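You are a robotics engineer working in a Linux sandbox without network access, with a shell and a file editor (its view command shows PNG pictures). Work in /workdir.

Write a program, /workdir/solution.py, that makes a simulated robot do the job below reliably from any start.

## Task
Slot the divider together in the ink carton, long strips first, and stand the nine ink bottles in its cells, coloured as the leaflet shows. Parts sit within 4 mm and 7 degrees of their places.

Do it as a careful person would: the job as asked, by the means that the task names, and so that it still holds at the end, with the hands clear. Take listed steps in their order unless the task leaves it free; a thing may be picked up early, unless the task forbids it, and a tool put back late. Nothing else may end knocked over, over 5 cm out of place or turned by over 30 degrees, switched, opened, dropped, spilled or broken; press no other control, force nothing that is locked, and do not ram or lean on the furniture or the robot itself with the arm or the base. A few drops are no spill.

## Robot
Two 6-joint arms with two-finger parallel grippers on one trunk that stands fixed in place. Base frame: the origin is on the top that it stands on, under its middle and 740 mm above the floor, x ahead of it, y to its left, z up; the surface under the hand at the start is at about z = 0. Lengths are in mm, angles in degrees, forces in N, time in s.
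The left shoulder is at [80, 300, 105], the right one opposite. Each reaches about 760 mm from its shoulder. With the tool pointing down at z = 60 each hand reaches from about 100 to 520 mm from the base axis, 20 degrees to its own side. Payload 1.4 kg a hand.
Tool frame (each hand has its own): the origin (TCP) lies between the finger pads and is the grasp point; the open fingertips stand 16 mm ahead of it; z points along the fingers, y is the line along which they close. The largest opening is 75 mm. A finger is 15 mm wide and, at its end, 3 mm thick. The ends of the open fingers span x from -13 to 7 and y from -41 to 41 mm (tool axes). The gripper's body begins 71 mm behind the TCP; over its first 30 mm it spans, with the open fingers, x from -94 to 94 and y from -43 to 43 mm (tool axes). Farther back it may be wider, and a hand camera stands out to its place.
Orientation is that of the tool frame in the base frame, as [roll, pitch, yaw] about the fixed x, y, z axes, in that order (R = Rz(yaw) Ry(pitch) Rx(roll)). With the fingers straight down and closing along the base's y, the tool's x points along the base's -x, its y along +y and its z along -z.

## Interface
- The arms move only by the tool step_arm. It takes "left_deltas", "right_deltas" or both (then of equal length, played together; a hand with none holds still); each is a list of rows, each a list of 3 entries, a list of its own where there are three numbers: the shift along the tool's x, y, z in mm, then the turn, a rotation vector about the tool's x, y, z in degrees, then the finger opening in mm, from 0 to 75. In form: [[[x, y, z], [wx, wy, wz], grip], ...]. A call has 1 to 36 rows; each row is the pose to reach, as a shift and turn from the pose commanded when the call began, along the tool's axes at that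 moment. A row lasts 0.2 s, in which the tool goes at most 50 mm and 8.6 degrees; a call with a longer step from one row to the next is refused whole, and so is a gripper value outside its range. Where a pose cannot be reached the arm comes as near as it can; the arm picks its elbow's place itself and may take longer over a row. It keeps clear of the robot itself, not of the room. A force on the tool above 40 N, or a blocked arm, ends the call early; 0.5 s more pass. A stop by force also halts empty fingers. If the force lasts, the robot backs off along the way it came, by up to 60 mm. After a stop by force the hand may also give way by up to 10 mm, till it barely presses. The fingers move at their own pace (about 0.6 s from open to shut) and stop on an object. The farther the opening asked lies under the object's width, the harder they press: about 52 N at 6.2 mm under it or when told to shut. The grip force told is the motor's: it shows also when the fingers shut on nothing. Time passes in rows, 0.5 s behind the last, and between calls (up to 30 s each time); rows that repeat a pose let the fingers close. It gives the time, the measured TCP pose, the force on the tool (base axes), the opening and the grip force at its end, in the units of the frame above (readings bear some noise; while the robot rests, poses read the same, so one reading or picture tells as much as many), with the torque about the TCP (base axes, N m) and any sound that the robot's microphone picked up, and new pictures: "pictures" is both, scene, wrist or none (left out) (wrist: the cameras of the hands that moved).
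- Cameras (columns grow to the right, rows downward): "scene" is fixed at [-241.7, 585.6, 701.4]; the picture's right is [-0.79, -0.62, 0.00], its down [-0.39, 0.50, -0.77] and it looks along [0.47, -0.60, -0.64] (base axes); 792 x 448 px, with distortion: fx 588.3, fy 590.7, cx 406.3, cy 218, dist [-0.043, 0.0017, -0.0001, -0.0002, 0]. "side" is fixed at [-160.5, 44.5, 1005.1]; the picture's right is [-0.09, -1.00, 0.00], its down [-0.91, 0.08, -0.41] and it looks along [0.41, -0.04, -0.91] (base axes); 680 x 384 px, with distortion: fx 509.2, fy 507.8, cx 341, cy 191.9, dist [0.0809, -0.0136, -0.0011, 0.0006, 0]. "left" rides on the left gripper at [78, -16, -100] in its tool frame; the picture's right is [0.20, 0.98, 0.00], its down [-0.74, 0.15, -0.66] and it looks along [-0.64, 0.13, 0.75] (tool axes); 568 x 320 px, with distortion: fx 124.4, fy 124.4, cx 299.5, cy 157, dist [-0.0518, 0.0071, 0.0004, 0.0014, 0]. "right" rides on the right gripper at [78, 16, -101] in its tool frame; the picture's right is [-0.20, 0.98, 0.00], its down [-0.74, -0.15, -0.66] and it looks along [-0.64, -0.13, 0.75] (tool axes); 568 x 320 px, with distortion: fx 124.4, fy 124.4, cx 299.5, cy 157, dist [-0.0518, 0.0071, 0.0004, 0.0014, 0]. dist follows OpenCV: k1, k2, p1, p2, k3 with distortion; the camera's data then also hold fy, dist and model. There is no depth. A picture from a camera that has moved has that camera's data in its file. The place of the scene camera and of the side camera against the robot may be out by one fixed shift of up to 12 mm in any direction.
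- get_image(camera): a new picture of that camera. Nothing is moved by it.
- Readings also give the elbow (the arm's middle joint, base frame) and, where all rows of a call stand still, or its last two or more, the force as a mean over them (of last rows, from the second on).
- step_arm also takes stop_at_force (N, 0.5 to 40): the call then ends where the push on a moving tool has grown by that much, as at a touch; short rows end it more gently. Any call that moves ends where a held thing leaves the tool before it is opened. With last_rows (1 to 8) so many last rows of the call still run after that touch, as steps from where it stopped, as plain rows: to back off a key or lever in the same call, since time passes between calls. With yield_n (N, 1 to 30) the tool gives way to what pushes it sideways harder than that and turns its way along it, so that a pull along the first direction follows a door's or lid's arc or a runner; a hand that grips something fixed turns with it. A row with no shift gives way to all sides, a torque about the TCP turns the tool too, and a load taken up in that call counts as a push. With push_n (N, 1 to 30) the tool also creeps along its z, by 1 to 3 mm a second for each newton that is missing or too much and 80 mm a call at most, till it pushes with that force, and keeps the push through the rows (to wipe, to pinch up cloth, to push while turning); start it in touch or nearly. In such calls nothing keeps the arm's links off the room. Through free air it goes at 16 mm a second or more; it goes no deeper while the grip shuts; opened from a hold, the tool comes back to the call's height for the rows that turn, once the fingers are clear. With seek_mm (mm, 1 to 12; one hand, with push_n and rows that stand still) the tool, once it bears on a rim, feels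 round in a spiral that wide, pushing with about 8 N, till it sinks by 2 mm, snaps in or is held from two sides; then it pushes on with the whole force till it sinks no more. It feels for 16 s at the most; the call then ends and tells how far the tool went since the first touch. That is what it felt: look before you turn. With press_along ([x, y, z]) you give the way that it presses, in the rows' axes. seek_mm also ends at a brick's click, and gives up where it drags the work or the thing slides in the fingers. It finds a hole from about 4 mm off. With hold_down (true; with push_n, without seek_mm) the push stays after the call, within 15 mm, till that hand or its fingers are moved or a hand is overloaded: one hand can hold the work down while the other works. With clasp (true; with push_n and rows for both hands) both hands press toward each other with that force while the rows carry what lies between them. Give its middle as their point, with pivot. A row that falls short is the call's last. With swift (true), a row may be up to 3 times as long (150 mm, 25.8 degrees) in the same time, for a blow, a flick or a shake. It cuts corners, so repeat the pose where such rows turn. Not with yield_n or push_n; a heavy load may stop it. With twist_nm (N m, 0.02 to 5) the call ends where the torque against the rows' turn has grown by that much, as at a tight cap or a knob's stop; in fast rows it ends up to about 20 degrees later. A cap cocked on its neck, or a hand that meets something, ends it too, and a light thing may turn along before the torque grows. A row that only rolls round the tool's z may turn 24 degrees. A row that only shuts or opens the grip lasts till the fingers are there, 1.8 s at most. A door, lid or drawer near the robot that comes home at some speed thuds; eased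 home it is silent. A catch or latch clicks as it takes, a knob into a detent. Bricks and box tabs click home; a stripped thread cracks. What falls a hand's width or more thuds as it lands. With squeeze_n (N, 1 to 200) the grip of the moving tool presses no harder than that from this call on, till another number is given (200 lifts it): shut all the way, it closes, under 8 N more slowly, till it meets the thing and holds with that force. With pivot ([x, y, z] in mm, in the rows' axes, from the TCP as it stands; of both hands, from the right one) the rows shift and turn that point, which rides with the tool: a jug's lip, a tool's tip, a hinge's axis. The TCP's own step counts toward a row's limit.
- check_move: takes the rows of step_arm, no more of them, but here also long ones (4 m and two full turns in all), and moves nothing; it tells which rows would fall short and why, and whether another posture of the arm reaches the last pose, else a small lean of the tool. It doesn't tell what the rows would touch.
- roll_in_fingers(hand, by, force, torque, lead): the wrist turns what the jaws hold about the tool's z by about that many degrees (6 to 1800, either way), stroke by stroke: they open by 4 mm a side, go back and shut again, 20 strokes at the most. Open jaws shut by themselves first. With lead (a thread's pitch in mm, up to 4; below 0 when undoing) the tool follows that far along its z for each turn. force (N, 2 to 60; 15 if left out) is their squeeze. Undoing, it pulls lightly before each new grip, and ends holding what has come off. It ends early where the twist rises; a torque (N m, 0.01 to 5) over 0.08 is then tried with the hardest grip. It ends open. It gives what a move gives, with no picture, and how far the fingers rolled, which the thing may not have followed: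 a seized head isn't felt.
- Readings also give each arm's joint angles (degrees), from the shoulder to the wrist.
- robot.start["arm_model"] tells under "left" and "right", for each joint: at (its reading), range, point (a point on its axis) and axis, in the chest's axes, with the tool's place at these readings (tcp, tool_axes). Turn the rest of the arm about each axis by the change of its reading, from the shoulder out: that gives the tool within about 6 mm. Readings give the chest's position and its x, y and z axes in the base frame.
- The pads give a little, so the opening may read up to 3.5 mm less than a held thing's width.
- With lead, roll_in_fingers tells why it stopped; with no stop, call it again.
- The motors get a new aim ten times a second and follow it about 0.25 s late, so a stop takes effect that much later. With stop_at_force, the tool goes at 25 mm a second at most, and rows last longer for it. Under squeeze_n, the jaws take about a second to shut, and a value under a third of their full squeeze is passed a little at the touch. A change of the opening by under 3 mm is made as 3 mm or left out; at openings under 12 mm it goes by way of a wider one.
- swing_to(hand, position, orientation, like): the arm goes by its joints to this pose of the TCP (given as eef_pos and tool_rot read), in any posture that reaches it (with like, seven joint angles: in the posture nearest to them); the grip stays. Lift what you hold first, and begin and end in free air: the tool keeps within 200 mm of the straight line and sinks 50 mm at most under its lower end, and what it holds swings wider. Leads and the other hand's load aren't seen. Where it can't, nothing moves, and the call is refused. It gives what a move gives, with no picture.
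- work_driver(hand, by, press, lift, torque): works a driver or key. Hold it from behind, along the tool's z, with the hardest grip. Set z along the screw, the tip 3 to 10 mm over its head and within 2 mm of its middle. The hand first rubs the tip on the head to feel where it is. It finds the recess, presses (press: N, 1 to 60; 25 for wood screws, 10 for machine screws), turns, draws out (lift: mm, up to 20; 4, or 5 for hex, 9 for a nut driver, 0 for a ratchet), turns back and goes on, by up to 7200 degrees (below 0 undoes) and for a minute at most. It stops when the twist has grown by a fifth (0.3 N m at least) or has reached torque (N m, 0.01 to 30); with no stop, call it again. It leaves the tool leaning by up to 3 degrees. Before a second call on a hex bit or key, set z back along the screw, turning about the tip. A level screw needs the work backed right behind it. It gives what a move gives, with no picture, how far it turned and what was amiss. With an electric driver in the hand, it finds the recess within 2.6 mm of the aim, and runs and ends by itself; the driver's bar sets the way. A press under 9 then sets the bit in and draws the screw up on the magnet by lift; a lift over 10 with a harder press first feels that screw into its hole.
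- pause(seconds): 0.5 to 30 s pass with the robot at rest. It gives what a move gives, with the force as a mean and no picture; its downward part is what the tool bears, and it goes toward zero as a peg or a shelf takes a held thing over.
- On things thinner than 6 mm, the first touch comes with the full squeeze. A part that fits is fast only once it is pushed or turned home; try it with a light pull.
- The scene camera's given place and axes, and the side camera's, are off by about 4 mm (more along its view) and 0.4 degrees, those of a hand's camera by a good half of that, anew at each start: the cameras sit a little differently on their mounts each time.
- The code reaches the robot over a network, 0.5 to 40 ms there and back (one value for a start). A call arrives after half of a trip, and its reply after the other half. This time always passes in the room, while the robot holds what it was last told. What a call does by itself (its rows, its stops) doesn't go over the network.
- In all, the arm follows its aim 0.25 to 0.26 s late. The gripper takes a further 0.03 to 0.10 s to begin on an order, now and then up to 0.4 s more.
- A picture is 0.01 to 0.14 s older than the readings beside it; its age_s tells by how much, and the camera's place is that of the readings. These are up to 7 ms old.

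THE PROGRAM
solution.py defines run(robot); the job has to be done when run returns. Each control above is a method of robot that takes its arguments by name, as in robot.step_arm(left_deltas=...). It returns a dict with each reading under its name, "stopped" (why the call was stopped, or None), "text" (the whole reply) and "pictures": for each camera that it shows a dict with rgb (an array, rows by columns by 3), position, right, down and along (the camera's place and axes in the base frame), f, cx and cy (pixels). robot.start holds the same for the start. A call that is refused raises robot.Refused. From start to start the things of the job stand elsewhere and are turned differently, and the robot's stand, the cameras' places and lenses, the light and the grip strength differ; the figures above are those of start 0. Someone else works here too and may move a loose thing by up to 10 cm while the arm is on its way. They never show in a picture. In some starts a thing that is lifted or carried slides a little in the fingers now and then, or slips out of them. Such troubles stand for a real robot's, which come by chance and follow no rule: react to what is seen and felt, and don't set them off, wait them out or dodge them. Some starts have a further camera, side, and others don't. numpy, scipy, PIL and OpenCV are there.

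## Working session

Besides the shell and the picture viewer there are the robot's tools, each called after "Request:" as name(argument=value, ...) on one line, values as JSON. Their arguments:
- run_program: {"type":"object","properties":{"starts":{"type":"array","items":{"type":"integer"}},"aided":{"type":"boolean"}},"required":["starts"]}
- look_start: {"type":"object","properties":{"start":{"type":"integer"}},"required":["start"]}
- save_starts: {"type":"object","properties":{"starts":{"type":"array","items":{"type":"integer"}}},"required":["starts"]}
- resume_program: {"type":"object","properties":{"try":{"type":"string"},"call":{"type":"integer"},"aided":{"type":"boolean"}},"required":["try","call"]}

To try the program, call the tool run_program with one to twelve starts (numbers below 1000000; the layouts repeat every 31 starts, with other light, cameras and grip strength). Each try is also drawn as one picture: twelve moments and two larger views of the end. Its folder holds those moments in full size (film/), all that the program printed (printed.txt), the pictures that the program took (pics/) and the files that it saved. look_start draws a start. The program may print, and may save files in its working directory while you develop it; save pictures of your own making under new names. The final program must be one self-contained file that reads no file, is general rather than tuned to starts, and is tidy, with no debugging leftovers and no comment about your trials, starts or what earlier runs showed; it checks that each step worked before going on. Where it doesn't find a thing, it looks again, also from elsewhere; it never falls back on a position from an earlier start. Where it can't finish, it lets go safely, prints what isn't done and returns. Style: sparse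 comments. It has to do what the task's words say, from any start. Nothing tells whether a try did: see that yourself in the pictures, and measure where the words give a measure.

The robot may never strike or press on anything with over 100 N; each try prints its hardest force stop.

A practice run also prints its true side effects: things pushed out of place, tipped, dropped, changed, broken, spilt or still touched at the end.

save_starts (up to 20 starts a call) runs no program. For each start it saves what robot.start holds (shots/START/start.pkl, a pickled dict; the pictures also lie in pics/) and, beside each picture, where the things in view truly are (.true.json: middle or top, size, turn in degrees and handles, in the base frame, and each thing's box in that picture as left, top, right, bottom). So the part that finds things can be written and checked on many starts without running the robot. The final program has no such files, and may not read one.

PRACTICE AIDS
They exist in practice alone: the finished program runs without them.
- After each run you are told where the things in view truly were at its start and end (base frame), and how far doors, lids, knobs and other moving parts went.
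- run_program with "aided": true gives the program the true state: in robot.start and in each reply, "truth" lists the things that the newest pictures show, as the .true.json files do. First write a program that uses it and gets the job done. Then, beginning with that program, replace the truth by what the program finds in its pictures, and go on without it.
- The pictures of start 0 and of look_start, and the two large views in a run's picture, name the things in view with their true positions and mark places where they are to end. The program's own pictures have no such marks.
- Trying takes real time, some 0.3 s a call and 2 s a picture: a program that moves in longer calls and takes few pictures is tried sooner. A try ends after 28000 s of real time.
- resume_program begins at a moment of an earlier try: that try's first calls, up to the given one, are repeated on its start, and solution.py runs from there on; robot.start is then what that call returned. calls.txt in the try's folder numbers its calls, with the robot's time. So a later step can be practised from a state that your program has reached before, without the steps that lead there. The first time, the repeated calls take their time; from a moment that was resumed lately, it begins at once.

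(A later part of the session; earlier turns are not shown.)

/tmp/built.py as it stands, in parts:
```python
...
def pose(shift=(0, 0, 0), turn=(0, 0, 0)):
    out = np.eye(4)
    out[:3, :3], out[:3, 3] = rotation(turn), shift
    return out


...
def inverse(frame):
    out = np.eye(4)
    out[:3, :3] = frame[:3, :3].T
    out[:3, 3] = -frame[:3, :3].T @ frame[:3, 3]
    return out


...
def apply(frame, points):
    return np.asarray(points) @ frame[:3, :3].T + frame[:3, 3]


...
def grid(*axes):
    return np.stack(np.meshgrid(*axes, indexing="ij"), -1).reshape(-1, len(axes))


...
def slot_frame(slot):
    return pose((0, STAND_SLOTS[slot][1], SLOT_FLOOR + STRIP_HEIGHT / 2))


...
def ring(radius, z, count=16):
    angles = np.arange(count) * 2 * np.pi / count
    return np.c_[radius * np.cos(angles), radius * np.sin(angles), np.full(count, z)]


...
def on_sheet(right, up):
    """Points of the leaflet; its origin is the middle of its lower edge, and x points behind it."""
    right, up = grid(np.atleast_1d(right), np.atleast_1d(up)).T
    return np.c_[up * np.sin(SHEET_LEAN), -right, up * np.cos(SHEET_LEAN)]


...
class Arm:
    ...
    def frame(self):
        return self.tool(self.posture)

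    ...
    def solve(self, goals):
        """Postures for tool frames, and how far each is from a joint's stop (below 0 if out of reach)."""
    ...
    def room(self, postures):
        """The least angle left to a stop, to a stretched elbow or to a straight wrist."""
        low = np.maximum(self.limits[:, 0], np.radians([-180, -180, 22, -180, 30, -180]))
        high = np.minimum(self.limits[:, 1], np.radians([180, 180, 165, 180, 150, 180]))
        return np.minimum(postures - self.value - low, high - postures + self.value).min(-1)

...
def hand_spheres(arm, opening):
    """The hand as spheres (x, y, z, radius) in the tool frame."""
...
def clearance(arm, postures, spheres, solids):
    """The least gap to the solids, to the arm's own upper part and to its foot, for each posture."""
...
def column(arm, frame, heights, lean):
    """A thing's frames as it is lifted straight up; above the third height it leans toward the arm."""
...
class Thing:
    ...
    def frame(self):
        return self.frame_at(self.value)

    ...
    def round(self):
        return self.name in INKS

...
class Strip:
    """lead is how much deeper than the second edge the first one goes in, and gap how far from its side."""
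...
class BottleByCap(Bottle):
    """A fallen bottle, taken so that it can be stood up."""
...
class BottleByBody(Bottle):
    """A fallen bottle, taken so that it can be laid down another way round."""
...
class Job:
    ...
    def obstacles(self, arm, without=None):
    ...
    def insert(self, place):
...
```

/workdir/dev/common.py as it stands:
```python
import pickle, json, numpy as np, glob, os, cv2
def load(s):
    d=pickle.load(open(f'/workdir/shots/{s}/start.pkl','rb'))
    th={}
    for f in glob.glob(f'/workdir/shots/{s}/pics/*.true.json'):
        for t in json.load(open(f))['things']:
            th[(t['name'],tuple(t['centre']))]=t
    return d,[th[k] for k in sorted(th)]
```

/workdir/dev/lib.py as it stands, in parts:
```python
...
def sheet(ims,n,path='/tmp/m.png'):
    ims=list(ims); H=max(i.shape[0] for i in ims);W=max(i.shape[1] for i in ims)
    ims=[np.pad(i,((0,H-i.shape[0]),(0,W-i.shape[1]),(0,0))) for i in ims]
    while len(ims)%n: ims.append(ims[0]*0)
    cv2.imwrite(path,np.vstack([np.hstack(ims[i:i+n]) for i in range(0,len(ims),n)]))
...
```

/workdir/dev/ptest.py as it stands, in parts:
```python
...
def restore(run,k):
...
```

Request:
run_program(starts=[33,35,37,38,39,43,45,47], aided=true)

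```text
start 33: the program ran to its end; ended at 1333 s after 633 calls; force stops 0; side effects: none; picture: runs/020_start33/film.png
truly, at the start (base frame, mm): ink carton middle [372.0, -244.0, 25.0], turned -83.0 degrees; long divider strip middle [201.0, -78.0, 33.0], turned -62.0 degrees; short divider strip middle [279.0, -37.0, 33.0], turned -62.0 degrees; long divider strip middle [240.0, -57.0, 33.0], turned -62.0 degrees; short divider strip middle [318.0, -16.0, 33.0], turned -62.0 degrees; red ink bottle middle [494.0, -250.0, 40.0], turned 89.0 degrees; green ink bottle middle [309.0, -390.0, 40.0], turned -170.0 degrees; blue ink bottle middle [348.0, -584.0, 40.0], turned 56.0 degrees; green ink bottle middle [396.0, -399.0, 40.0], turned 33.0 degrees; yellow ink bottle middle [505.0, -579.0, 40.0], turned 147.0 degrees; green ink bottle middle [62.0, -505.0, 40.0], turned 4.0 degrees; blue ink bottle middle [194.0, -346.0, 40.0], turned -123.0 degrees; green ink bottle middle [429.0, -512.0, 40.0], turned -36.0 degrees; red ink bottle middle [332.0, -507.0, 40.0], turned 102.0 degrees; blue plug middle [404.0, 252.0, 7.0], turned -90.0 degrees; blue plug middle [404.0, 338.0, 7.0], turned -90.0 degrees
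truly, at the end (base frame, mm): ink carton middle [385.0, -240.0, 25.0], turned -80.0 degrees; long divider strip middle [362.0, -244.0, 25.0], turned -81.0 degrees; short divider strip middle [380.0, -215.0, 25.0], turned -170.0 degrees; long divider strip middle [407.0, -237.0, 25.0], turned -80.0 degrees; short divider strip middle [389.0, -267.0, 25.0], turned -169.0 degrees; red ink bottle middle [439.0, -284.0, 43.0], turned 98.0 degrees; green ink bottle middle [429.0, -231.0, 43.0], turned -143.0 degrees; blue ink bottle middle [421.0, -179.0, 43.0], turned 127.0 degrees; green ink bottle middle [393.0, -293.0, 43.0], turned 66.0 degrees; yellow ink bottle middle [384.0, -240.0, 43.0], turned -172.0 degrees; green ink bottle middle [338.0, -248.0, 43.0], turned 123.0 degrees; blue ink bottle middle [347.0, -302.0, 43.0], turned -129.0 degrees; green ink bottle middle [375.0, -189.0, 43.0], turned 18.0 degrees; red ink bottle middle [329.0, -196.0, 43.0], turned 161.0 degrees; blue lead middle [291.0, 295.0, 3.0]; blue plug middle [404.0, 338.0, 7.0], turned -90.0 degrees
Done: the divider is built and the nine bottles stand in their cells.
real time 2364 s, 213 pictures

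start 35: the program ran to its end; ended at 921 s after 462 calls; force stops 0; side effects: none; picture: runs/020_start35/film.png
truly, at the start (base frame, mm): ink carton middle [357.0, -236.0, 25.0], turned -86.0 degrees; long divider strip middle [222.0, -18.0, 33.0], turned -106.0 degrees; short divider strip middle [307.0, -42.0, 33.0], turned -106.0 degrees; long divider strip middle [264.0, -30.0, 33.0], turned -106.0 degrees; short divider strip middle [349.0, -54.0, 33.0], turned -106.0 degrees; red ink bottle middle [156.0, -258.0, 40.0], turned -165.0 degrees; green ink bottle middle [147.0, -487.0, 40.0], turned 117.0 degrees; blue ink bottle middle [217.0, -319.0, 40.0], turned -86.0 degrees; green ink bottle middle [445.0, -375.0, 40.0], turned 73.0 degrees; yellow ink bottle middle [370.0, -426.0, 40.0], turned 178.0 degrees; green ink bottle middle [228.0, -478.0, 40.0], turned -57.0 degrees; blue ink bottle middle [483.0, -561.0, 40.0], turned 155.0 degrees; green ink bottle middle [478.0, -179.0, 40.0], turned 173.0 degrees; red ink bottle middle [364.0, -506.0, 40.0], turned 72.0 degrees; blue plug middle [404.0, 252.0, 7.0], turned -90.0 degrees; blue plug middle [404.0, 338.0, 7.0], turned -90.0 degrees
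truly, at the end (base frame, mm): ink carton middle [361.0, -239.0, 25.0], turned -89.0 degrees; long divider strip middle [337.0, -240.0, 25.0], turned -87.0 degrees; short divider strip middle [360.0, -213.0, 25.0], turned -179.0 degrees; long divider strip middle [385.0, -239.0, 25.0], turned -89.0 degrees; short divider strip middle [362.0, -265.0, 25.0], turned -179.0 degrees; red ink bottle middle [152.0, -255.0, 40.0], turned -163.0 degrees; green ink bottle middle [147.0, -487.0, 40.0], turned 117.0 degrees; blue ink bottle middle [405.0, -187.0, 43.0], turned -25.0 degrees; green ink bottle middle [360.0, -187.0, 43.0], turned 103.0 degrees; yellow ink bottle middle [187.0, -297.0, 20.0], turned 93.0 degrees; green ink bottle middle [228.0, -478.0, 40.0], turned -57.0 degrees; blue ink bottle middle [483.0, -561.0, 40.0], turned 155.0 degrees; green ink bottle middle [407.0, -241.0, 43.0], turned 173.0 degrees; red ink bottle middle [408.0, -292.0, 43.0], turned 103.0 degrees; blue lead middle [291.0, 295.0, 3.0]; blue plug middle [404.0, 338.0, 7.0], turned -90.0 degrees
Not done: 0 of the 4 strips and 5 of the 9 bottles are not in place (the yellow has moved; FORCED: the held thing left the tool; the yellow bottle is not in its seat; no yellow bottle is in sight and in reach).
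real time 1505 s, 158 pictures

start 37: the program ran to its end; ended at 611 s after 273 calls; force stops 0; side effects: none; picture: runs/020_start37/film.png
truly, at the start (base frame, mm): ink carton middle [320.0, 184.0, 25.0], turned -92.0 degrees; long divider strip middle [276.0, 376.0, 33.0], turned -99.0 degrees; short divider strip middle [363.0, 363.0, 33.0], turned -99.0 degrees; long divider strip middle [320.0, 369.0, 33.0], turned -99.0 degrees; short divider strip middle [406.0, 356.0, 33.0], turned -99.0 degrees; red ink bottle middle [182.0, 256.0, 40.0], turned 111.0 degrees; green ink bottle middle [188.0, 116.0, 40.0], turned 40.0 degrees; blue ink bottle middle [275.0, -45.0, 40.0], turned 140.0 degrees; green ink bottle middle [374.0, 20.0, 40.0], turned 95.0 degrees; yellow ink bottle middle [424.0, -46.0, 40.0], turned 3.0 degrees; green ink bottle middle [81.0, -90.0, 40.0], turned 24.0 degrees; blue ink bottle middle [116.0, 160.0, 40.0], turned 123.0 degrees; green ink bottle middle [378.0, -106.0, 40.0], turned -171.0 degrees; red ink bottle middle [306.0, -209.0, 40.0], turned -172.0 degrees; strip stand middle [341.0, 366.0, 11.0], turned -99.0 degrees; ink carton leaflet middle [546.0, 206.0, 133.0], turned -90.0 degrees
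truly, at the end (base frame, mm): ink carton middle [318.0, 186.0, 25.0], turned -91.0 degrees; long divider strip middle [342.0, 186.0, 25.0], turned 91.0 degrees; short divider strip middle [319.0, 159.0, 25.0], turned -180.0 degrees; long divider strip middle [296.0, 186.0, 25.0], turned 91.0 degrees; short divider strip middle [318.0, 213.0, 25.0], turned -180.0 degrees; red ink bottle middle [182.0, 256.0, 40.0], turned 111.0 degrees; green ink bottle middle [188.0, 116.0, 40.0], turned 40.0 degrees; blue ink bottle middle [275.0, -45.0, 40.0], turned 140.0 degrees; green ink bottle middle [374.0, 20.0, 40.0], turned 95.0 degrees; yellow ink bottle middle [424.0, -46.0, 40.0], turned 3.0 degrees; green ink bottle middle [81.0, -90.0, 40.0], turned 24.0 degrees; blue ink bottle middle [288.0, 133.0, 63.0], turned 103.0 degrees; green ink bottle middle [378.0, -106.0, 40.0], turned -171.0 degrees; red ink bottle middle [306.0, -209.0, 40.0], turned -172.0 degrees; strip stand middle [343.0, 366.0, 11.0], turned -99.0 degrees; red plug middle [303.0, 502.0, 7.0], turned -90.0 degrees
Not done: 0 of the 4 strips and 9 of the 9 bottles are not in place (FORCED: the held thing left the tool; the blue bottle is not in its seat; no blue bottle is in sight and in reach).
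real time 2633 s, 100 pictures

start 38: the program ran to its end; ended at 1313 s after 714 calls; force stops 0; side effects: none; picture: runs/020_start38/film.png
truly, at the start (base frame, mm): ink carton middle [229.0, -291.0, 25.0], turned 22.0 degrees; long divider strip middle [204.0, -93.0, 33.0], turned -66.0 degrees; short divider strip middle [285.0, -57.0, 33.0], turned -66.0 degrees; long divider strip middle [244.0, -75.0, 33.0], turned -66.0 degrees; short divider strip middle [325.0, -39.0, 33.0], turned -66.0 degrees; red ink bottle middle [353.0, -457.0, 40.0], turned 37.0 degrees; green ink bottle middle [287.0, -460.0, 40.0], turned -177.0 degrees; blue ink bottle middle [255.0, -536.0, 40.0], turned -68.0 degrees; green ink bottle middle [462.0, -408.0, 40.0], turned 71.0 degrees; yellow ink bottle middle [502.0, -577.0, 40.0], turned 42.0 degrees; green ink bottle middle [73.0, -450.0, 40.0], turned -157.0 degrees; blue ink bottle middle [431.0, -240.0, 40.0], turned 135.0 degrees; green ink bottle middle [373.0, -323.0, 40.0], turned -112.0 degrees; red ink bottle middle [286.0, -679.0, 40.0], turned -130.0 degrees; blue plug middle [354.0, 288.0, 7.0], turned -90.0 degrees; blue plug middle [354.0, 202.0, 7.0], turned -90.0 degrees
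truly, at the end (base frame, mm): ink carton middle [226.0, -278.0, 25.0], turned 22.0 degrees; long divider strip middle [235.0, -300.0, 25.0], turned -159.0 degrees; short divider strip middle [201.0, -289.0, 25.0], turned 112.0 degrees; long divider strip middle [218.0, -257.0, 25.0], turned -158.0 degrees; short divider strip middle [251.0, -269.0, 25.0], turned -69.0 degrees; red ink bottle middle [256.0, -217.0, 43.0], turned 91.0 degrees; green ink bottle middle [175.0, -298.0, 43.0], turned -20.0 degrees; blue ink bottle middle [289.0, -304.0, 43.0], turned 8.0 degrees; green ink bottle middle [242.0, -322.0, 43.0], turned 63.0 degrees; yellow ink bottle middle [223.0, -278.0, 43.0], turned 35.0 degrees; green ink bottle middle [273.0, -260.0, 43.0], turned -26.0 degrees; blue ink bottle middle [158.0, -258.0, 43.0], turned 73.0 degrees; green ink bottle middle [206.0, -237.0, 43.0], turned -105.0 degrees; red ink bottle middle [193.0, -339.0, 43.0], turned -121.0 degrees; blue lead middle [241.0, 245.0, 3.0]; blue plug middle [354.0, 288.0, 7.0], turned -90.0 degrees
Done: the divider is built and the nine bottles stand in their cells.
real time 2141 s, 220 pictures

start 39: the program ran to its end; ended at 551 s after 249 calls; force stops 0; side effects: none; picture: runs/020_start39/film.png
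truly, at the start (base frame, mm): ink carton middle [367.0, -256.0, 25.0], turned -91.0 degrees; long divider strip middle [339.0, -24.0, 33.0], turned -114.0 degrees; short divider strip middle [420.0, -60.0, 33.0], turned -114.0 degrees; long divider strip middle [379.0, -42.0, 33.0], turned -114.0 degrees; short divider strip middle [460.0, -77.0, 33.0], turned -114.0 degrees; red ink bottle middle [423.0, -616.0, 40.0], turned 94.0 degrees; green ink bottle middle [287.0, -457.0, 40.0], turned -91.0 degrees; blue ink bottle middle [213.0, -145.0, 40.0], turned 98.0 degrees; green ink bottle middle [436.0, -405.0, 40.0], turned -57.0 degrees; yellow ink bottle middle [492.0, -248.0, 40.0], turned 145.0 degrees; green ink bottle middle [144.0, -618.0, 40.0], turned 50.0 degrees; blue ink bottle middle [306.0, -592.0, 40.0], turned 1.0 degrees; green ink bottle middle [355.0, -429.0, 40.0], turned 123.0 degrees; red ink bottle middle [195.0, -378.0, 40.0], turned 159.0 degrees; blue plug middle [404.0, 252.0, 7.0], turned -90.0 degrees; blue plug middle [404.0, 338.0, 7.0], turned -90.0 degrees
truly, at the end (base frame, mm): ink carton middle [362.0, -262.0, 25.0], turned -93.0 degrees; long divider strip middle [339.0, -260.0, 25.0], turned -92.0 degrees; short divider strip middle [362.0, -235.0, 25.0], turned 177.0 degrees; long divider strip middle [384.0, -262.0, 25.0], turned -92.0 degrees; short divider strip middle [361.0, -288.0, 25.0], turned 178.0 degrees; red ink bottle middle [423.0, -616.0, 40.0], turned 94.0 degrees; green ink bottle middle [287.0, -457.0, 40.0], turned -91.0 degrees; blue ink bottle middle [421.0, -210.0, 65.0], turned 72.0 degrees; green ink bottle middle [436.0, -405.0, 40.0], turned -57.0 degrees; yellow ink bottle middle [492.0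, -248.0, 40.0], turned 145.0 degrees; green ink bottle middle [144.0, -618.0, 40.0], turned 50.0 degrees; blue ink bottle middle [306.0, -592.0, 40.0], turned 1.0 degrees; green ink bottle middle [355.0, -429.0, 40.0], turned 123.0 degrees; red ink bottle middle [195.0, -378.0, 40.0], turned 159.0 degrees; blue lead middle [291.0, 295.0, 3.0]; blue plug middle [404.0, 338.0, 7.0], turned -90.0 degrees
Not done: 0 of the 4 strips and 9 of the 9 bottles are not in place (FORCED: the held thing left the tool; the blue bottle is not in its seat; no blue bottle is in sight and in reach).
real time 2427 s, 92 pictures

start 43: the program ran to its end; ended at 1066 s after 618 calls; force stops 0; side effects: none; picture: runs/020_start43/film.png
truly, at the start (base frame, mm): ink carton middle [364.0, -232.0, 25.0], turned -93.0 degrees; long divider strip middle [313.0, -21.0, 33.0], turned -88.0 degrees; short divider strip middle [401.0, -18.0, 33.0], turned -88.0 degrees; long divider strip middle [357.0, -19.0, 33.0], turned -88.0 degrees; short divider strip middle [445.0, -17.0, 33.0], turned -88.0 degrees; red ink bottle middle [232.0, -361.0, 40.0], turned -17.0 degrees; green ink bottle middle [230.0, -32.0, 40.0], turned -130.0 degrees; blue ink bottle middle [338.0, -571.0, 40.0], turned 4.0 degrees; green ink bottle middle [535.0, -424.0, 40.0], turned -157.0 degrees; yellow ink bottle middle [450.0, -594.0, 40.0], turned 145.0 degrees; green ink bottle middle [342.0, -383.0, 40.0], turned 79.0 degrees; blue ink bottle middle [500.0, -254.0, 40.0], turned -45.0 degrees; green ink bottle middle [381.0, -468.0, 40.0], turned 153.0 degrees; red ink bottle middle [157.0, -501.0, 40.0], turned 119.0 degrees; blue plug middle [404.0, 252.0, 7.0], turned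 -90.0 degrees; blue plug middle [404.0, 338.0, 7.0], turned -90.0 degrees
truly, at the end (base frame, mm): ink carton middle [365.0, -240.0, 25.0], turned -95.0 degrees; long divider strip middle [342.0, -238.0, 25.0], turned -96.0 degrees; short divider strip middle [368.0, -215.0, 25.0], turned 174.0 degrees; long divider strip middle [388.0, -243.0, 25.0], turned -96.0 degrees; short divider strip middle [362.0, -267.0, 25.0], turned 175.0 degrees; red ink bottle middle [322.0, -185.0, 43.0], turned 67.0 degrees; green ink bottle middle [360.0, -293.0, 43.0], turned -176.0 degrees; blue ink bottle middle [314.0, -290.0, 43.0], turned 62.0 degrees; green ink bottle middle [319.0, -236.0, 43.0], turned -135.0 degrees; yellow ink bottle middle [366.0, -241.0, 43.0], turned -169.0 degrees; green ink bottle middle [410.0, -246.0, 43.0], turned 106.0 degrees; blue ink bottle middle [416.0, -192.0, 43.0], turned -18.0 degrees; green ink bottle middle [371.0, -189.0, 43.0], turned -158.0 degrees; red ink bottle middle [407.0, -296.0, 43.0], turned -165.0 degrees; blue lead middle [291.0, 295.0, 3.0]; blue plug middle [404.0, 338.0, 7.0], turned -90.0 degrees
Done: the divider is built and the nine bottles stand in their cells.
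real time 1623 s, 206 pictures

start 45: the program ran to its end; ended at 1356 s after 620 calls; force stops 0; side effects: none; picture: runs/020_start45/film.png
truly, at the start (base frame, mm): ink carton middle [244.0, -81.0, 25.0], turned -79.0 degrees; long divider strip middle [210.0, 148.0, 33.0], turned -86.0 degrees; short divider strip middle [298.0, 154.0, 33.0], turned -86.0 degrees; long divider strip middle [254.0, 151.0, 33.0], turned -86.0 degrees; short divider strip middle [342.0, 157.0, 33.0], turned -86.0 degrees; red ink bottle middle [402.0, -389.0, 40.0], turned -120.0 degrees; green ink bottle middle [255.0, -237.0, 40.0], turned -96.0 degrees; blue ink bottle middle [329.0, -374.0, 40.0], turned 32.0 degrees; green ink bottle middle [397.0, -95.0, 40.0], turned -11.0 degrees; yellow ink bottle middle [406.0, -305.0, 40.0], turned -124.0 degrees; green ink bottle middle [112.0, -126.0, 40.0], turned 168.0 degrees; blue ink bottle middle [63.0, 83.0, 40.0], turned -26.0 degrees; green ink bottle middle [388.0, -200.0, 40.0], turned -118.0 degrees; red ink bottle middle [93.0, -2.0, 40.0], turned -24.0 degrees; red plug middle [303.0, 302.0, 7.0], turned -90.0 degrees; red plug middle [303.0, 388.0, 7.0], turned -90.0 degrees
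truly, at the end (base frame, mm): ink carton middle [248.0, -81.0, 25.0], turned -78.0 degrees; long divider strip middle [225.0, -86.0, 25.0], turned -79.0 degrees; short divider strip middle [243.0, -56.0, 25.0], turned 11.0 degrees; long divider strip middle [271.0, -77.0, 25.0], turned -78.0 degrees; short divider strip middle [253.0, -108.0, 25.0], turned 12.0 degrees; red ink bottle middle [402.0, -389.0, 40.0], turned -120.0 degrees; green ink bottle middle [259.0, -131.0, 43.0], turned -52.0 degrees; blue ink bottle middle [282.0, -23.0, 43.0], turned 100.0 degrees; green ink bottle middle [238.0, -30.0, 43.0], turned 14.0 degrees; yellow ink bottle middle [248.0, -83.0, 43.0], turned 63.0 degrees; green ink bottle middle [294.0, -74.0, 43.0], turned -176.0 degrees; blue ink bottle middle [333.0, -501.0, 40.0], turned -49.0 degrees; green ink bottle middle [388.0, -200.0, 40.0], turned -118.0 degrees; red ink bottle middle [304.0, -125.0, 43.0], turned -85.0 degrees; red lead middle [191.0, 345.0, 3.0]; red plug middle [303.0, 388.0, 7.0], turned -90.0 degrees
Not done: 0 of the 4 strips and 3 of the 9 bottles are not in place (the red has moved; the red is no longer there; no red bottle is in sight and in reach).
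real time 2479 s, 208 pictures

start 47: the program ran to its end; ended at 340 s after 164 calls; force stops 0; side effects: none; picture: runs/020_start47/film.png
truly, at the start (base frame, mm): ink carton middle [365.0, -235.0, 25.0], turned -101.0 degrees; long divider strip middle [315.0, -52.0, 33.0], turned -69.0 degrees; short divider strip middle [397.0, -20.0, 33.0], turned -69.0 degrees; long divider strip middle [356.0, -36.0, 33.0], turned -69.0 degrees; short divider strip middle [438.0, -4.0, 33.0], turned -69.0 degrees; red ink bottle middle [497.0, -212.0, 40.0], turned -104.0 degrees; green ink bottle middle [199.0, -251.0, 40.0], turned -179.0 degrees; blue ink bottle middle [160.0, -349.0, 40.0], turned 134.0 degrees; green ink bottle middle [362.0, -464.0, 40.0], turned -154.0 degrees; yellow ink bottle middle [392.0, -538.0, 40.0], turned -93.0 degrees; green ink bottle middle [361.0, -616.0, 40.0], turned 108.0 degrees; blue ink bottle middle [226.0, -186.0, 40.0], turned 107.0 degrees; green ink bottle middle [429.0, -379.0, 40.0], turned 87.0 degrees; red ink bottle middle [168.0, -468.0, 40.0], turned 138.0 degrees; blue plug middle [404.0, 252.0, 7.0], turned -90.0 degrees; blue plug middle [404.0, 338.0, 7.0], turned -90.0 degrees
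truly, at the end (base frame, mm): ink carton middle [363.0, -237.0, 25.0], turned -101.0 degrees; long divider strip middle [387.0, -242.0, 25.0], turned -102.0 degrees; short divider strip middle [358.0, -263.0, 25.0], turned 169.0 degrees; long divider strip middle [340.0, -233.0, 25.0], turned -101.0 degrees; short divider strip middle [437.0, -5.0, 33.0], turned -69.0 degrees; red ink bottle middle [497.0, -212.0, 40.0], turned -104.0 degrees; green ink bottle middle [199.0, -251.0, 40.0], turned -179.0 degrees; blue ink bottle middle [160.0, -349.0, 40.0], turned 134.0 degrees; green ink bottle middle [362.0, -464.0, 40.0], turned -154.0 degrees; yellow ink bottle middle [392.0, -538.0, 40.0], turned -93.0 degrees; green ink bottle middle [361.0, -616.0, 40.0], turned 108.0 degrees; blue ink bottle middle [226.0, -186.0, 40.0], turned 107.0 degrees; green ink bottle middle [429.0, -379.0, 40.0], turned 87.0 degrees; red ink bottle middle [168.0, -468.0, 40.0], turned 138.0 degrees; blue lead middle [291.0, 295.0, 3.0]; blue plug middle [404.0, 338.0, 7.0], turned -90.0 degrees
Not done: 1 of the 4 strips and 9 of the 9 bottles are not in place (no short strip is in sight and in reach).
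real time 669 s, 61 pictures
```

```bash
cd /workdir/runs; for s in 47 45; do echo == $s; grep -E "PLAN|NOTE|DROP|SURVEY|TRUE|CHECK|lowered|STOPPED|sound" 020_start$s/trace.txt | cut -c1-260 | tail -n $([ $s = 47 ] && echo 9 || echo 24); done
```

```text
== 47
 310 SURVEY [ 377.87 -221.9    81.64] [381.86 -11.65 -66.59] [ 561.28 -324.16] [('bgrgygrgb', 1.1)] r2(511,-191)0.89 g2(450,-361)0.89 g2(387,-449)0.89 b2(238,-176)0.90 r2(192,-460)0.93 g2(392,-602)0.91 y2(419,-521)0.87 g2(215,-243)0.90 b2(180,-343)0.88
 310 TRUE fallen
 311 NOTE no short strip is in sight and in reach
 458 SURVEY [ 377.74 -220.48   81.84] [381.17 -10.26 -66.32] [ 561.28 -324.16] [('bgrgygrgb', 1.1)] r2(511,-189)0.89 g2(451,-359)0.89 g2(388,-448)0.89 b2(238,-175)0.90 r2(193,-459)0.93 g2(393,-601)0.91 y2(420,-519)0.87 g2(214,-242)0.90 b2(180,-342)0.89 r1(196,
 458 TRUE fallen
 462 NOTE no short strip is in sight and in reach
 652 SURVEY [ 377.72 -220.28   81.89] [381.08 -10.12 -66.27] [ 561.28 -324.16] [('bgrgygrgb', 1.1)] r2(511,-188)0.89 g2(451,-359)0.89 g2(388,-448)0.89 b2(238,-175)0.90 r2(193,-458)0.93 g2(394,-600)0.91 y2(420,-519)0.87 g2(214,-242)0.90 b2(180,-342)0.89 r1(196,
 652 TRUE fallen
 656 NOTE no short strip is in sight and in reach
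== 45
1974 CHECK False pic 153 0.00 0 0.0 0.0 0.0
1974 NOTE the yellow bottle is not in its seat
2019 PLAN yellow call 449 right cost 1.0 tilt -90 x 8 pick 180 place 180 ASIDE [130.   60.   -1.8  20.    0. ] Fallen [ 321.9 -280.3    2.6   19.7    0. ]
2070     lowered to 137.9 102.9 23.3
2094 PLAN yellow call 475 right cost 2.7 tilt -55 x 7 pick 180 place 60 ASIDE [ 170. -610.    0.] Fallen [129.2  65.1  -1.8  20.   -0. ]
2129     lowered to 170.3 -614.3 3.5
2141 PLAN yellow call 501 right cost 1.5 tilt 22 x -2 pick -75 place 120 way [-0. -1. -0.] angle 14 Thing [ 166.6 -617.    -0. ]
2199 CHECK True pic 175 0.55 16 0.9 -0.4 1.2
2205 PLAN green call 535 right cost 1.8 tilt 22 x -2 pick -0 place 120 way [-0. -1. -0.] angle 14 Thing [ 258.9 -243.4   -0. ]
2250 CHECK True pic 185 0.86 25 -0.6 -1.6 3.8
2258 PLAN red call 567 right cost 3.2 tilt 12 x -1 pick -60 place 180 way [-0. -1. -0.] angle 9 Thing [ 411.3 -418.     0. ]
2263 NOTE the red has moved
2272 PLAN red call 569 right cost 5.8 tilt 22 x -2 pick -0 place 165 way [-0. -1. -0.] angle 9 Thing [ 406.4 -398.6    0. ]
2279 NOTE the red is no longer there
2287 NOTE no red bottle is in sight and in reach
2334 SURVEY [255.12 -86.33 -79.59] [292.27 146.84 -87.41] [461.76  41.6 ] [('bgrgygrgb', 1.8), ('bgrgygggb', 0.4)] r2(402,-399)0.79 g2(392,-209)0.90 r2(402,-398)0.92 b2(332,-509)0.92
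2334 TRUE fallen
2343 NOTE no red bottle is in sight and in reach
2405 SURVEY [255.07 -86.31 -79.65] [292.36 146.86 -87.43] [461.76  41.6 ] [('bgrgygrgb', 1.8), ('bgrgygggb', 0.4)] r2(402,-399)0.79 g2(392,-209)0.90 r2(402,-398)0.92 b2(332,-509)0.93
2405 TRUE fallen
2410 NOTE no red bottle is in sight and in reach
2462 SURVEY [255.08 -86.45 -79.69] [292.43 146.77 -87.43] [461.76  41.6 ] [('bgrgygrgb', 1.8), ('bgrgygggb', 0.4)] r2(402,-399)0.79 g2(392,-209)0.90 r2(402,-398)0.92 b2(332,-509)0.93
2462 TRUE fallen
2467 NOTE no red bottle is in sight and in reach
```

```bash
cd /workdir/runs; for s in 35 37 39; do echo == $s; grep -E "PLAN|NOTE|DROP|SURVEY|TRUE|CHECK|lowered|STOPPED|sound|fallen\?.* 0\.[89]" 020_start$s/trace.txt | sed 's/SURVEY.*)\] /SURVEY /' | cut -c1-200 | awk '/DROP/{n++} {l[NR]=$0; if(/DROP/)last=NR} END{for(i=last;i<=NR&&i<last+17;i++)print l[i]}'; done
```

```text
== 35
 986 DROP in 6.6 s
 994    call 390 STOPPED FORCED: the held thing left the tool
 994 NOTE FORCED: the held thing left the tool
1084       fallen? pic 134 yellow 175.8 -298.7 180.0 20.0 0.0 0.85
1086 SURVEY r2(144,-259)0.93 g2(214,-481)0.90 g2(133,-489)0.88 b2(468,-568)0.92 y1(176,-299,LYING 182)0.85
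1086 TRUE fallen y(187.0 -297.0 20.0)t91
1099 CHECK False pic 136 0.00 0 0.0 0.0 0.0
1110 CHECK False pic 137 0.00 0 0.0 0.0 0.0
1110 NOTE the yellow bottle is not in its seat
1123 NOTE no yellow bottle is in sight and in reach
1233 SURVEY r2(143,-259)0.93 g2(214,-481)0.90 g2(132,-489)0.89 b2(468,-568)0.92 y2(175,-299,LYING 182)0.85
1233 TRUE fallen y(187.0 -297.0 20.0)t91
1245 NOTE no yellow bottle is in sight and in reach
1356 SURVEY r2(143,-259)0.93 g2(213,-481)0.90 g2(132,-489)0.89 b2(467,-568)0.92 y2(175,-299,LYING 182)0.85
1356 TRUE fallen y(187.0 -297.0 20.0)t91
1367 NOTE no yellow bottle is in sight and in reach
1476 SURVEY r2(142,-259)0.93 g2(213,-481)0.90 g2(131,-489)0.89 b2(467,-568)0.92 y2(174,-299,LYING 182)0.85
== 37
 486 DROP in 6.6 s
 513    call 199 STOPPED FORCED: the held thing left the tool
 513 NOTE FORCED: the held thing left the tool
 557       fallen? pic 71 blue 287.9 132.2 1.6 63.0 25.0 0.92
 582       fallen? pic 71 blue 287.6 132.4 0.8 63.0 25.0 0.86
 672       fallen? pic 74 blue 288.5 133.3 -3.2 63.0 25.0 0.87
 713       fallen? pic 75 blue 287.2 133.9 -1.6 63.0 25.0 0.87
 727 SURVEY g2(377,-108)0.88 g2(189,117)0.89 g2(375,19)0.87 g2(80,-91)0.83 b2(275,-46)0.88 y2(424,-47)0.86 r2(306,-211)0.92 r2(184,257)0.94 b2(289,134,LYING 0)0.92
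 727 TRUE fallen b(288.0 133.0 63.0)t60
 741 CHECK False pic 78 0.00 0 0.0 0.0 0.0
 775       fallen? pic 79 blue 287.8 133.9 -3.2 63.0 25.0 0.86
 780 CHECK False pic 79 0.10 1 1.9 0.4 -1.4
 781 NOTE the blue bottle is not in its seat
1326 NOTE no blue bottle is in sight and in reach
1379       fallen? pic 80 blue 287.9 132.2 0.0 63.0 25.0 0.88
1397       fallen? pic 80 blue 288.1 132.4 2.4 63.0 25.0 0.90
1479       fallen? pic 83 blue 287.1 134.3 -1.6 63.0 25.0 0.84
== 39
 326 DROP in 6.6 s
 335    call 175 STOPPED FORCED: the held thing left the tool
 335 NOTE FORCED: the held thing left the tool
 376       fallen? pic 63 blue 420.5 -209.5 -2.0 63.0 25.0 0.88
 399       fallen? pic 63 blue 420.8 -209.3 -2.4 63.0 25.0 0.87
 443       fallen? pic 65 blue 421.0 -209.2 1.6 63.0 25.0 0.82
 493       fallen? pic 68 green 347.3 -420.3 0.0 44.0 90.0 0.85
 535       fallen? pic 69 blue 421.1 -209.2 -0.8 63.0 25.0 0.82
 536 SURVEY r2(421,-617)0.92 g2(435,-404)0.86 g2(354,-428)0.89 y2(491,-248)0.82 r2(194,-377)0.92 g2(142,-620)0.89 b2(305,-593)0.89 g2(287,-457)0.92 b2(422,-209,LYING -2)0.88
 536 TRUE fallen b(421.0 -210.0 65.0)t56
 547 CHECK False pic 70 0.00 0 0.0 0.0 0.0
 595       fallen? pic 71 blue 421.2 -208.9 1.6 63.0 25.0 0.84
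 600 CHECK False pic 71 0.00 0 0.0 0.0 0.0
 600 NOTE the blue bottle is not in its seat
1060 NOTE no blue bottle is in sight and in reach
1113       fallen? pic 72 blue 444.6 -220.4 -51.6 57.0 -50.0 0.83
1136       fallen? pic 72 blue 420.6 -209.7 -4.8 63.0 25.0 0.80
```

```bash
cd /workdir/dev; cat ptest.py; python - <<'E'
import cv2,numpy as np,glob
ims=[]
for s in (47,45,35,37,39):
    f=sorted(glob.glob('/workdir/runs/020_start%d/film/*'%s)); print(len(f),f[-1])
E
ls /workdir/runs/020_start47/film /workdir/runs/020_start47 | head -40
```

```text
from lib import *
from common import load
import types,time,sys,pickle
leaf=pickle.load(open('leaf.pkl','rb'))
def setup(s):
    d,t=load(s); job=Job(types.SimpleNamespace(start=d)); sc=job.scene
    c=[x for x in t if x['name']=='ink carton'][0]; sc.carton=Thing('carton',carton_model(),(*c['centre'][:2],c['yaw']*DEG))
    L=[x for x in t if 'long' in x['name']]; Sh=[x for x in t if 'short' in x['name']]
    a=np.mean([x['centre'] for x in L],0); b=np.mean([x['centre'] for x in Sh],0)
    sc.stand=Thing('stand',stand_model(range(4)),(*((a+b)/2)[:2],np.arctan2(*(b-a)[1::-1])-np.pi/2))
    sc.things=[sc.carton,sc.stand]+[Thing(k:=x['name'].split()[0],BOTTLES[k],(*x['centre'][:2],0)) for x in t if 'bottle' in x['name']]
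    sc.leaflet=leaf[s%31][0]; job.chart='blue green red green yellow green red green blue'.split()
    return job
def desc(p): return '%s%2.0f%s/%.1f'%(p.arm.name[0],np.degrees(np.arccos(-p.carried[2,2])),'*' if p.place.entry.angle>14*DEG else '',p.cost)
if __name__=='__main__':
  for s in map(int,sys.argv[1:]):
    job=setup(s); sc=job.scene; t0=time.time(); row=[]
    for (size,_),seat in zip(STAND_SLOTS,STRIP_SEATS):
        try: p=job.choose(Strip(size),seat); row.append(desc(p)); job.arm=p.arm
        except Failed: row.append('NONE')
        job.slots.pop(0); sc.stand.model=stand_model(job.slots); job.strips.append((size,seat)); sc.carton.model=carton_model(job.strips)
    for ink,cell in zip(job.chart,CELLS):
        try: p=job.choose(Bottle(ink),cell); row.append(desc(p)); job.arm=p.arm; sc.things.remove(p.part.holder)
        except Failed: row.append('NONE')
        sc.carton.contents+=placed(BOTTLE_BULK,cell)
    if 'NONE' in row or max(float(r.split('/')[1]) for r in row)>6: print(s,' '.join(row),'%.0fs'%(time.time()-t0),flush=True)
def restore(run,k):
    s=int(run.split('start')[1]); st=pickle.load(open('/workdir/runs/'+run+'/states.pkl','rb'))[k][2]
    job=setup(s%31); sc=job.scene
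    for a,(v,m,j,p) in zip(sc.arms,st['arms']): a.value,a.mount,a.joints,a.play=v,m,j,p
    sc.things=[]
    for name,v,score in st['things']:
        t={'carton':sc.carton,'stand':sc.stand}.get(name) or (standing(name,v[:2]) if len(v)==3 else Fallen(name,v[:2],*v[2:])); t.value=v; t.score=score; sc.things.append(t)
    sc.leaflet=st['leaflet']; job.slots=st['slots']; sc.stand.model=stand_model(job.slots)
    job.strips=[(s,f) for (s,_),f in zip(STAND_SLOTS,STRIP_SEATS)][:st['strips']]; sc.carton.model=carton_model(job.strips)
    for c in CELLS[:st['bottles']]: sc.carton.contents+=placed(BOTTLE_BULK,c)
    return job
12 /workdir/runs/020_start47/film/11_340s.png
12 /workdir/runs/020_start45/film/11_1356s.png
12 /workdir/runs/020_start35/film/11_921s.png
12 /workdir/runs/020_start37/film/11_611s.png
12 /workdir/runs/020_start39/film/11_551s.png
/workdir/runs/020_start47:
calls.txt
film
film.png
moves.pkl
pics
printed.txt
solution.py
states.pkl
trace.txt
views.pkl

/workdir/runs/020_start47/film:
00_0s.png
01_14s.png
02_54s.png
03_72s.png
04_91s.png
05_112s.png
06_133s.png
07_160s.png
08_187s.png
09_239s.png
10_290s.png
11_340s.png
```

```bash
cd /workdir/dev; cat > topview.py <<'E'
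# top view of a planning state
from ptest import *
def draw(job,title,extra=()):
    sc=job.scene; S=0.5; W,H=620,400; im=np.full((H,W,3),255,np.uint8)
    px=lambda p:np.c_[W/2-(p[:,1]+100)*S,H-40-p[:,0]*S].astype(np.int32)
    def poly(p,c,t=1): cv2.polylines(im,[cv2.convexHull(px(np.asarray(p)))],True,c,t,cv2.LINE_AA)
    for t in sc.things:
        if t.name in INKS: poly(apply(t.frame,np.vstack([ring(20,0),ring(20,50),ring(14,79)])),dict(red=(0,0,255),green=(0,160,0),blue=(255,0,0),yellow=(0,200,220))[t.name],2)
        else:
            h=(CARTON if t.name=='carton' else STAND)/2; poly(apply(t.frame,grid((-1,1),(-1,1),[0])*h),(60,100,150),2)
    for s in job.slots: poly(apply(sc.stand.frame@slot_frame(s),grid((-1,1),(-1,1),[0])*[STRIP_LENGTH[STAND_SLOTS[s][0]]/2,2,0]),(0,0,0))
    poly(apply(sc.leaflet,on_sheet([-210,210],[0,297])),(128,128,128))
    for a in sc.arms: poly(ring(76,0)+a.points[0],(0,0,0))
    for p in extra: poly(p,(255,0,255))
    cv2.putText(im,title,(3,14),0,0.5,(0,0,0),1); return im
if __name__=='__main__':
    sheet([draw(restore(r,-1),r) for r in sys.argv[1:]],3)
E
python topview.py 020_start47 020_start45 020_start35 020_start37 020_start39
```

```text
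(no output)
```

View /tmp/m.png

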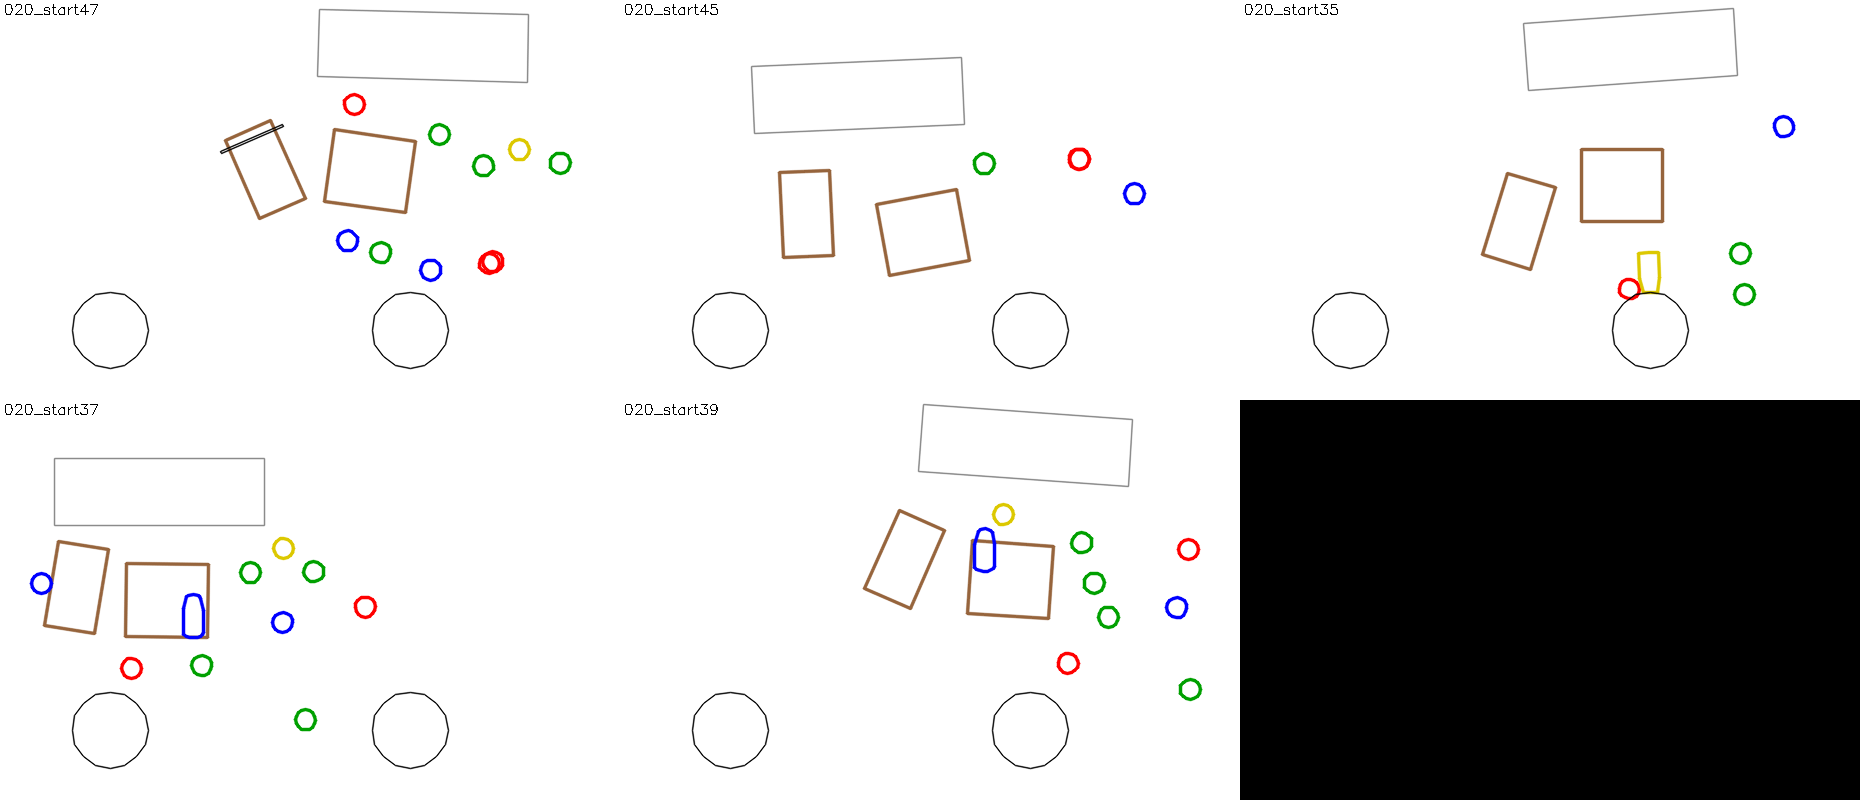

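```bash
cd /workdir/dev; cat > /tmp/t3.py <<'E'
import sys; sys.path.insert(0,'/workdir/dev')
from ptest import *
def why(job,arm,seats,heights,carried,opening,load,solids):
    out=[]
    for i,seat in enumerate(seats):
      for lean in LEANS:
        fr=column(arm,seat,heights,lean); po,room=arm.solve(fr@inverse(carried))
        g=clearance(arm,po,hand_spheres(arm,opening),solids); gs=clearance(arm,po,hand_spheres(arm,opening),[])
        out.append((min(np.degrees(room).min()-1,np.degrees(room[:3]).min()-2.5,g.min()-1),i,int(lean[0]/DEG),np.degrees(room).round().astype(int),g.round().astype(int),int(gs.min()),np.degrees(po[room.argmin()]-arm.value).round().astype(int)))
    return max(out,key=lambda o:o[0])
def gd(c):
    c=inverse(c); return 't%d x%d z%d'%(np.degrees(np.arctan2(c[0,2],-c[2,2])).round(),c[0,3],c[2,3])
if __name__=='__main__':
  job=restore('020_start47',-1); sc=job.scene; kind=Strip('short'); arm=sc.arms[1]; print(np.degrees(arm.value),np.degrees(arm.limits).T)
  R=[]
  for c,carried in kind.grasps:
    so=job.obstacles(arm,sc.stand)
    a=why(job,arm,[sc.stand.frame@slot_frame(3)@pose(turn=t*EZ) for t in kind.turns],kind.pick_heights,carried,kind.wide,kind.load,so)
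    b=why(job,arm,[sc.carton.frame@STRIP_SEATS[3]@pose(turn=t*EZ) for t in kind.turns],kind.place_heights,carried,kind.ajar,kind.load,so)
    R.append((min(a[0],b[0]),gd(carried),a,b))
  for r in sorted(R,key=lambda r:-r[0])[:3]: print(r[1],*r[2],'\n      ',*r[3])
  job=restore('020_start35',-1); sc=job.scene; h=[b for b in sc.bottles if not b.round][0]; arm=sc.arms[1]
  for kind in (BottleByCap('yellow'),BottleByBody('yellow')):
    R=[(why(job,arm,[h.frame@pose(turn=t*EZ) for t in kind.turns],kind.pick_heights,carried,kind.wide,kind.load,job.obstacles(arm,h)),gd(carried)) for c,carried in kind.grasps]
    for r in sorted(R,key=lambda r:-r[0][0])[:3]: print(r[1],*r[0])
E
python /tmp/t3.py
```

```text
[ 2.29 -0.41 -0.28 -3.8  -2.67 -2.65] [[-148.  -88.    2.  -88.    2. -118.]
 [ 173.  118.  175.   88.  178.  118.]]
t40 x48 z19 1.8368029184708217 1 5 [17 11  4  5  5] [15 30 29 31 33] 60 [ 35  54  36  84  54 -70] 
       -0.6274106961490133 1 0 [40 40 40 40 40] [ 0 13 31 46 48] 60 [ 18   1 108  39 110  25]
t48 x49 z19 8.890068470330585 1 5 [16 16 11 12 12] [15 31 31 33 35] 60 [ 32  50  46  77  46 -71] 
       -0.8709057281967034 1 0 [33 35 35 35 35] [ 0  9 14 25 40] 60 [ 20   3 132   6 115  24]
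t-12 x-5 z20 -9.008700324192324 0 5 [ 7  1 -7 -6 -6] [15 27 25 28 30] 60 [ 29  55  33  95  81 100] 
       -7.356659437990137 1 5 [ 8  2 -5 -5 -5] [ 3 14 35 36 37] 60 [11 29 68 93 88 24]
t-63 x7 z72 -26.824106829479277 17 25 [14  9  4 -2 -8] [-23 -25 -23 -24 -26] -25 [ 81  28 142  96 133 118]
t-55 x7 z73 -33.06997727146761 7 25 [14  9  4 -2 -8] [-28 -30 -28 -30 -32] -32 [ -82   31  143   96   48 -119]
t-40 x5 z75 -48.11890106042676 7 12 [17 11  5 -1 -7] [-47 -47 -47 -45 -46] -47 [ -97   23  148   95   49 -107]
t-108 x7 z10 -1.255207127063926 11 0 [25 20 15  9  3] [0 2 3 7 8] 0 [ -7   1 113  85  80 -13]
t-108 x7 z26 -5.451144256169076 10 0 [22 17 12  6  0] [-4  1  4  5  7] 1 [-17   2 116  88  71 -28]
t-90 x8 z29 -10.54000427258159 15 25 [24 18 13  9  4] [-10   4   9   5   3] 2 [ 49 -13 132  84 135  68]
```

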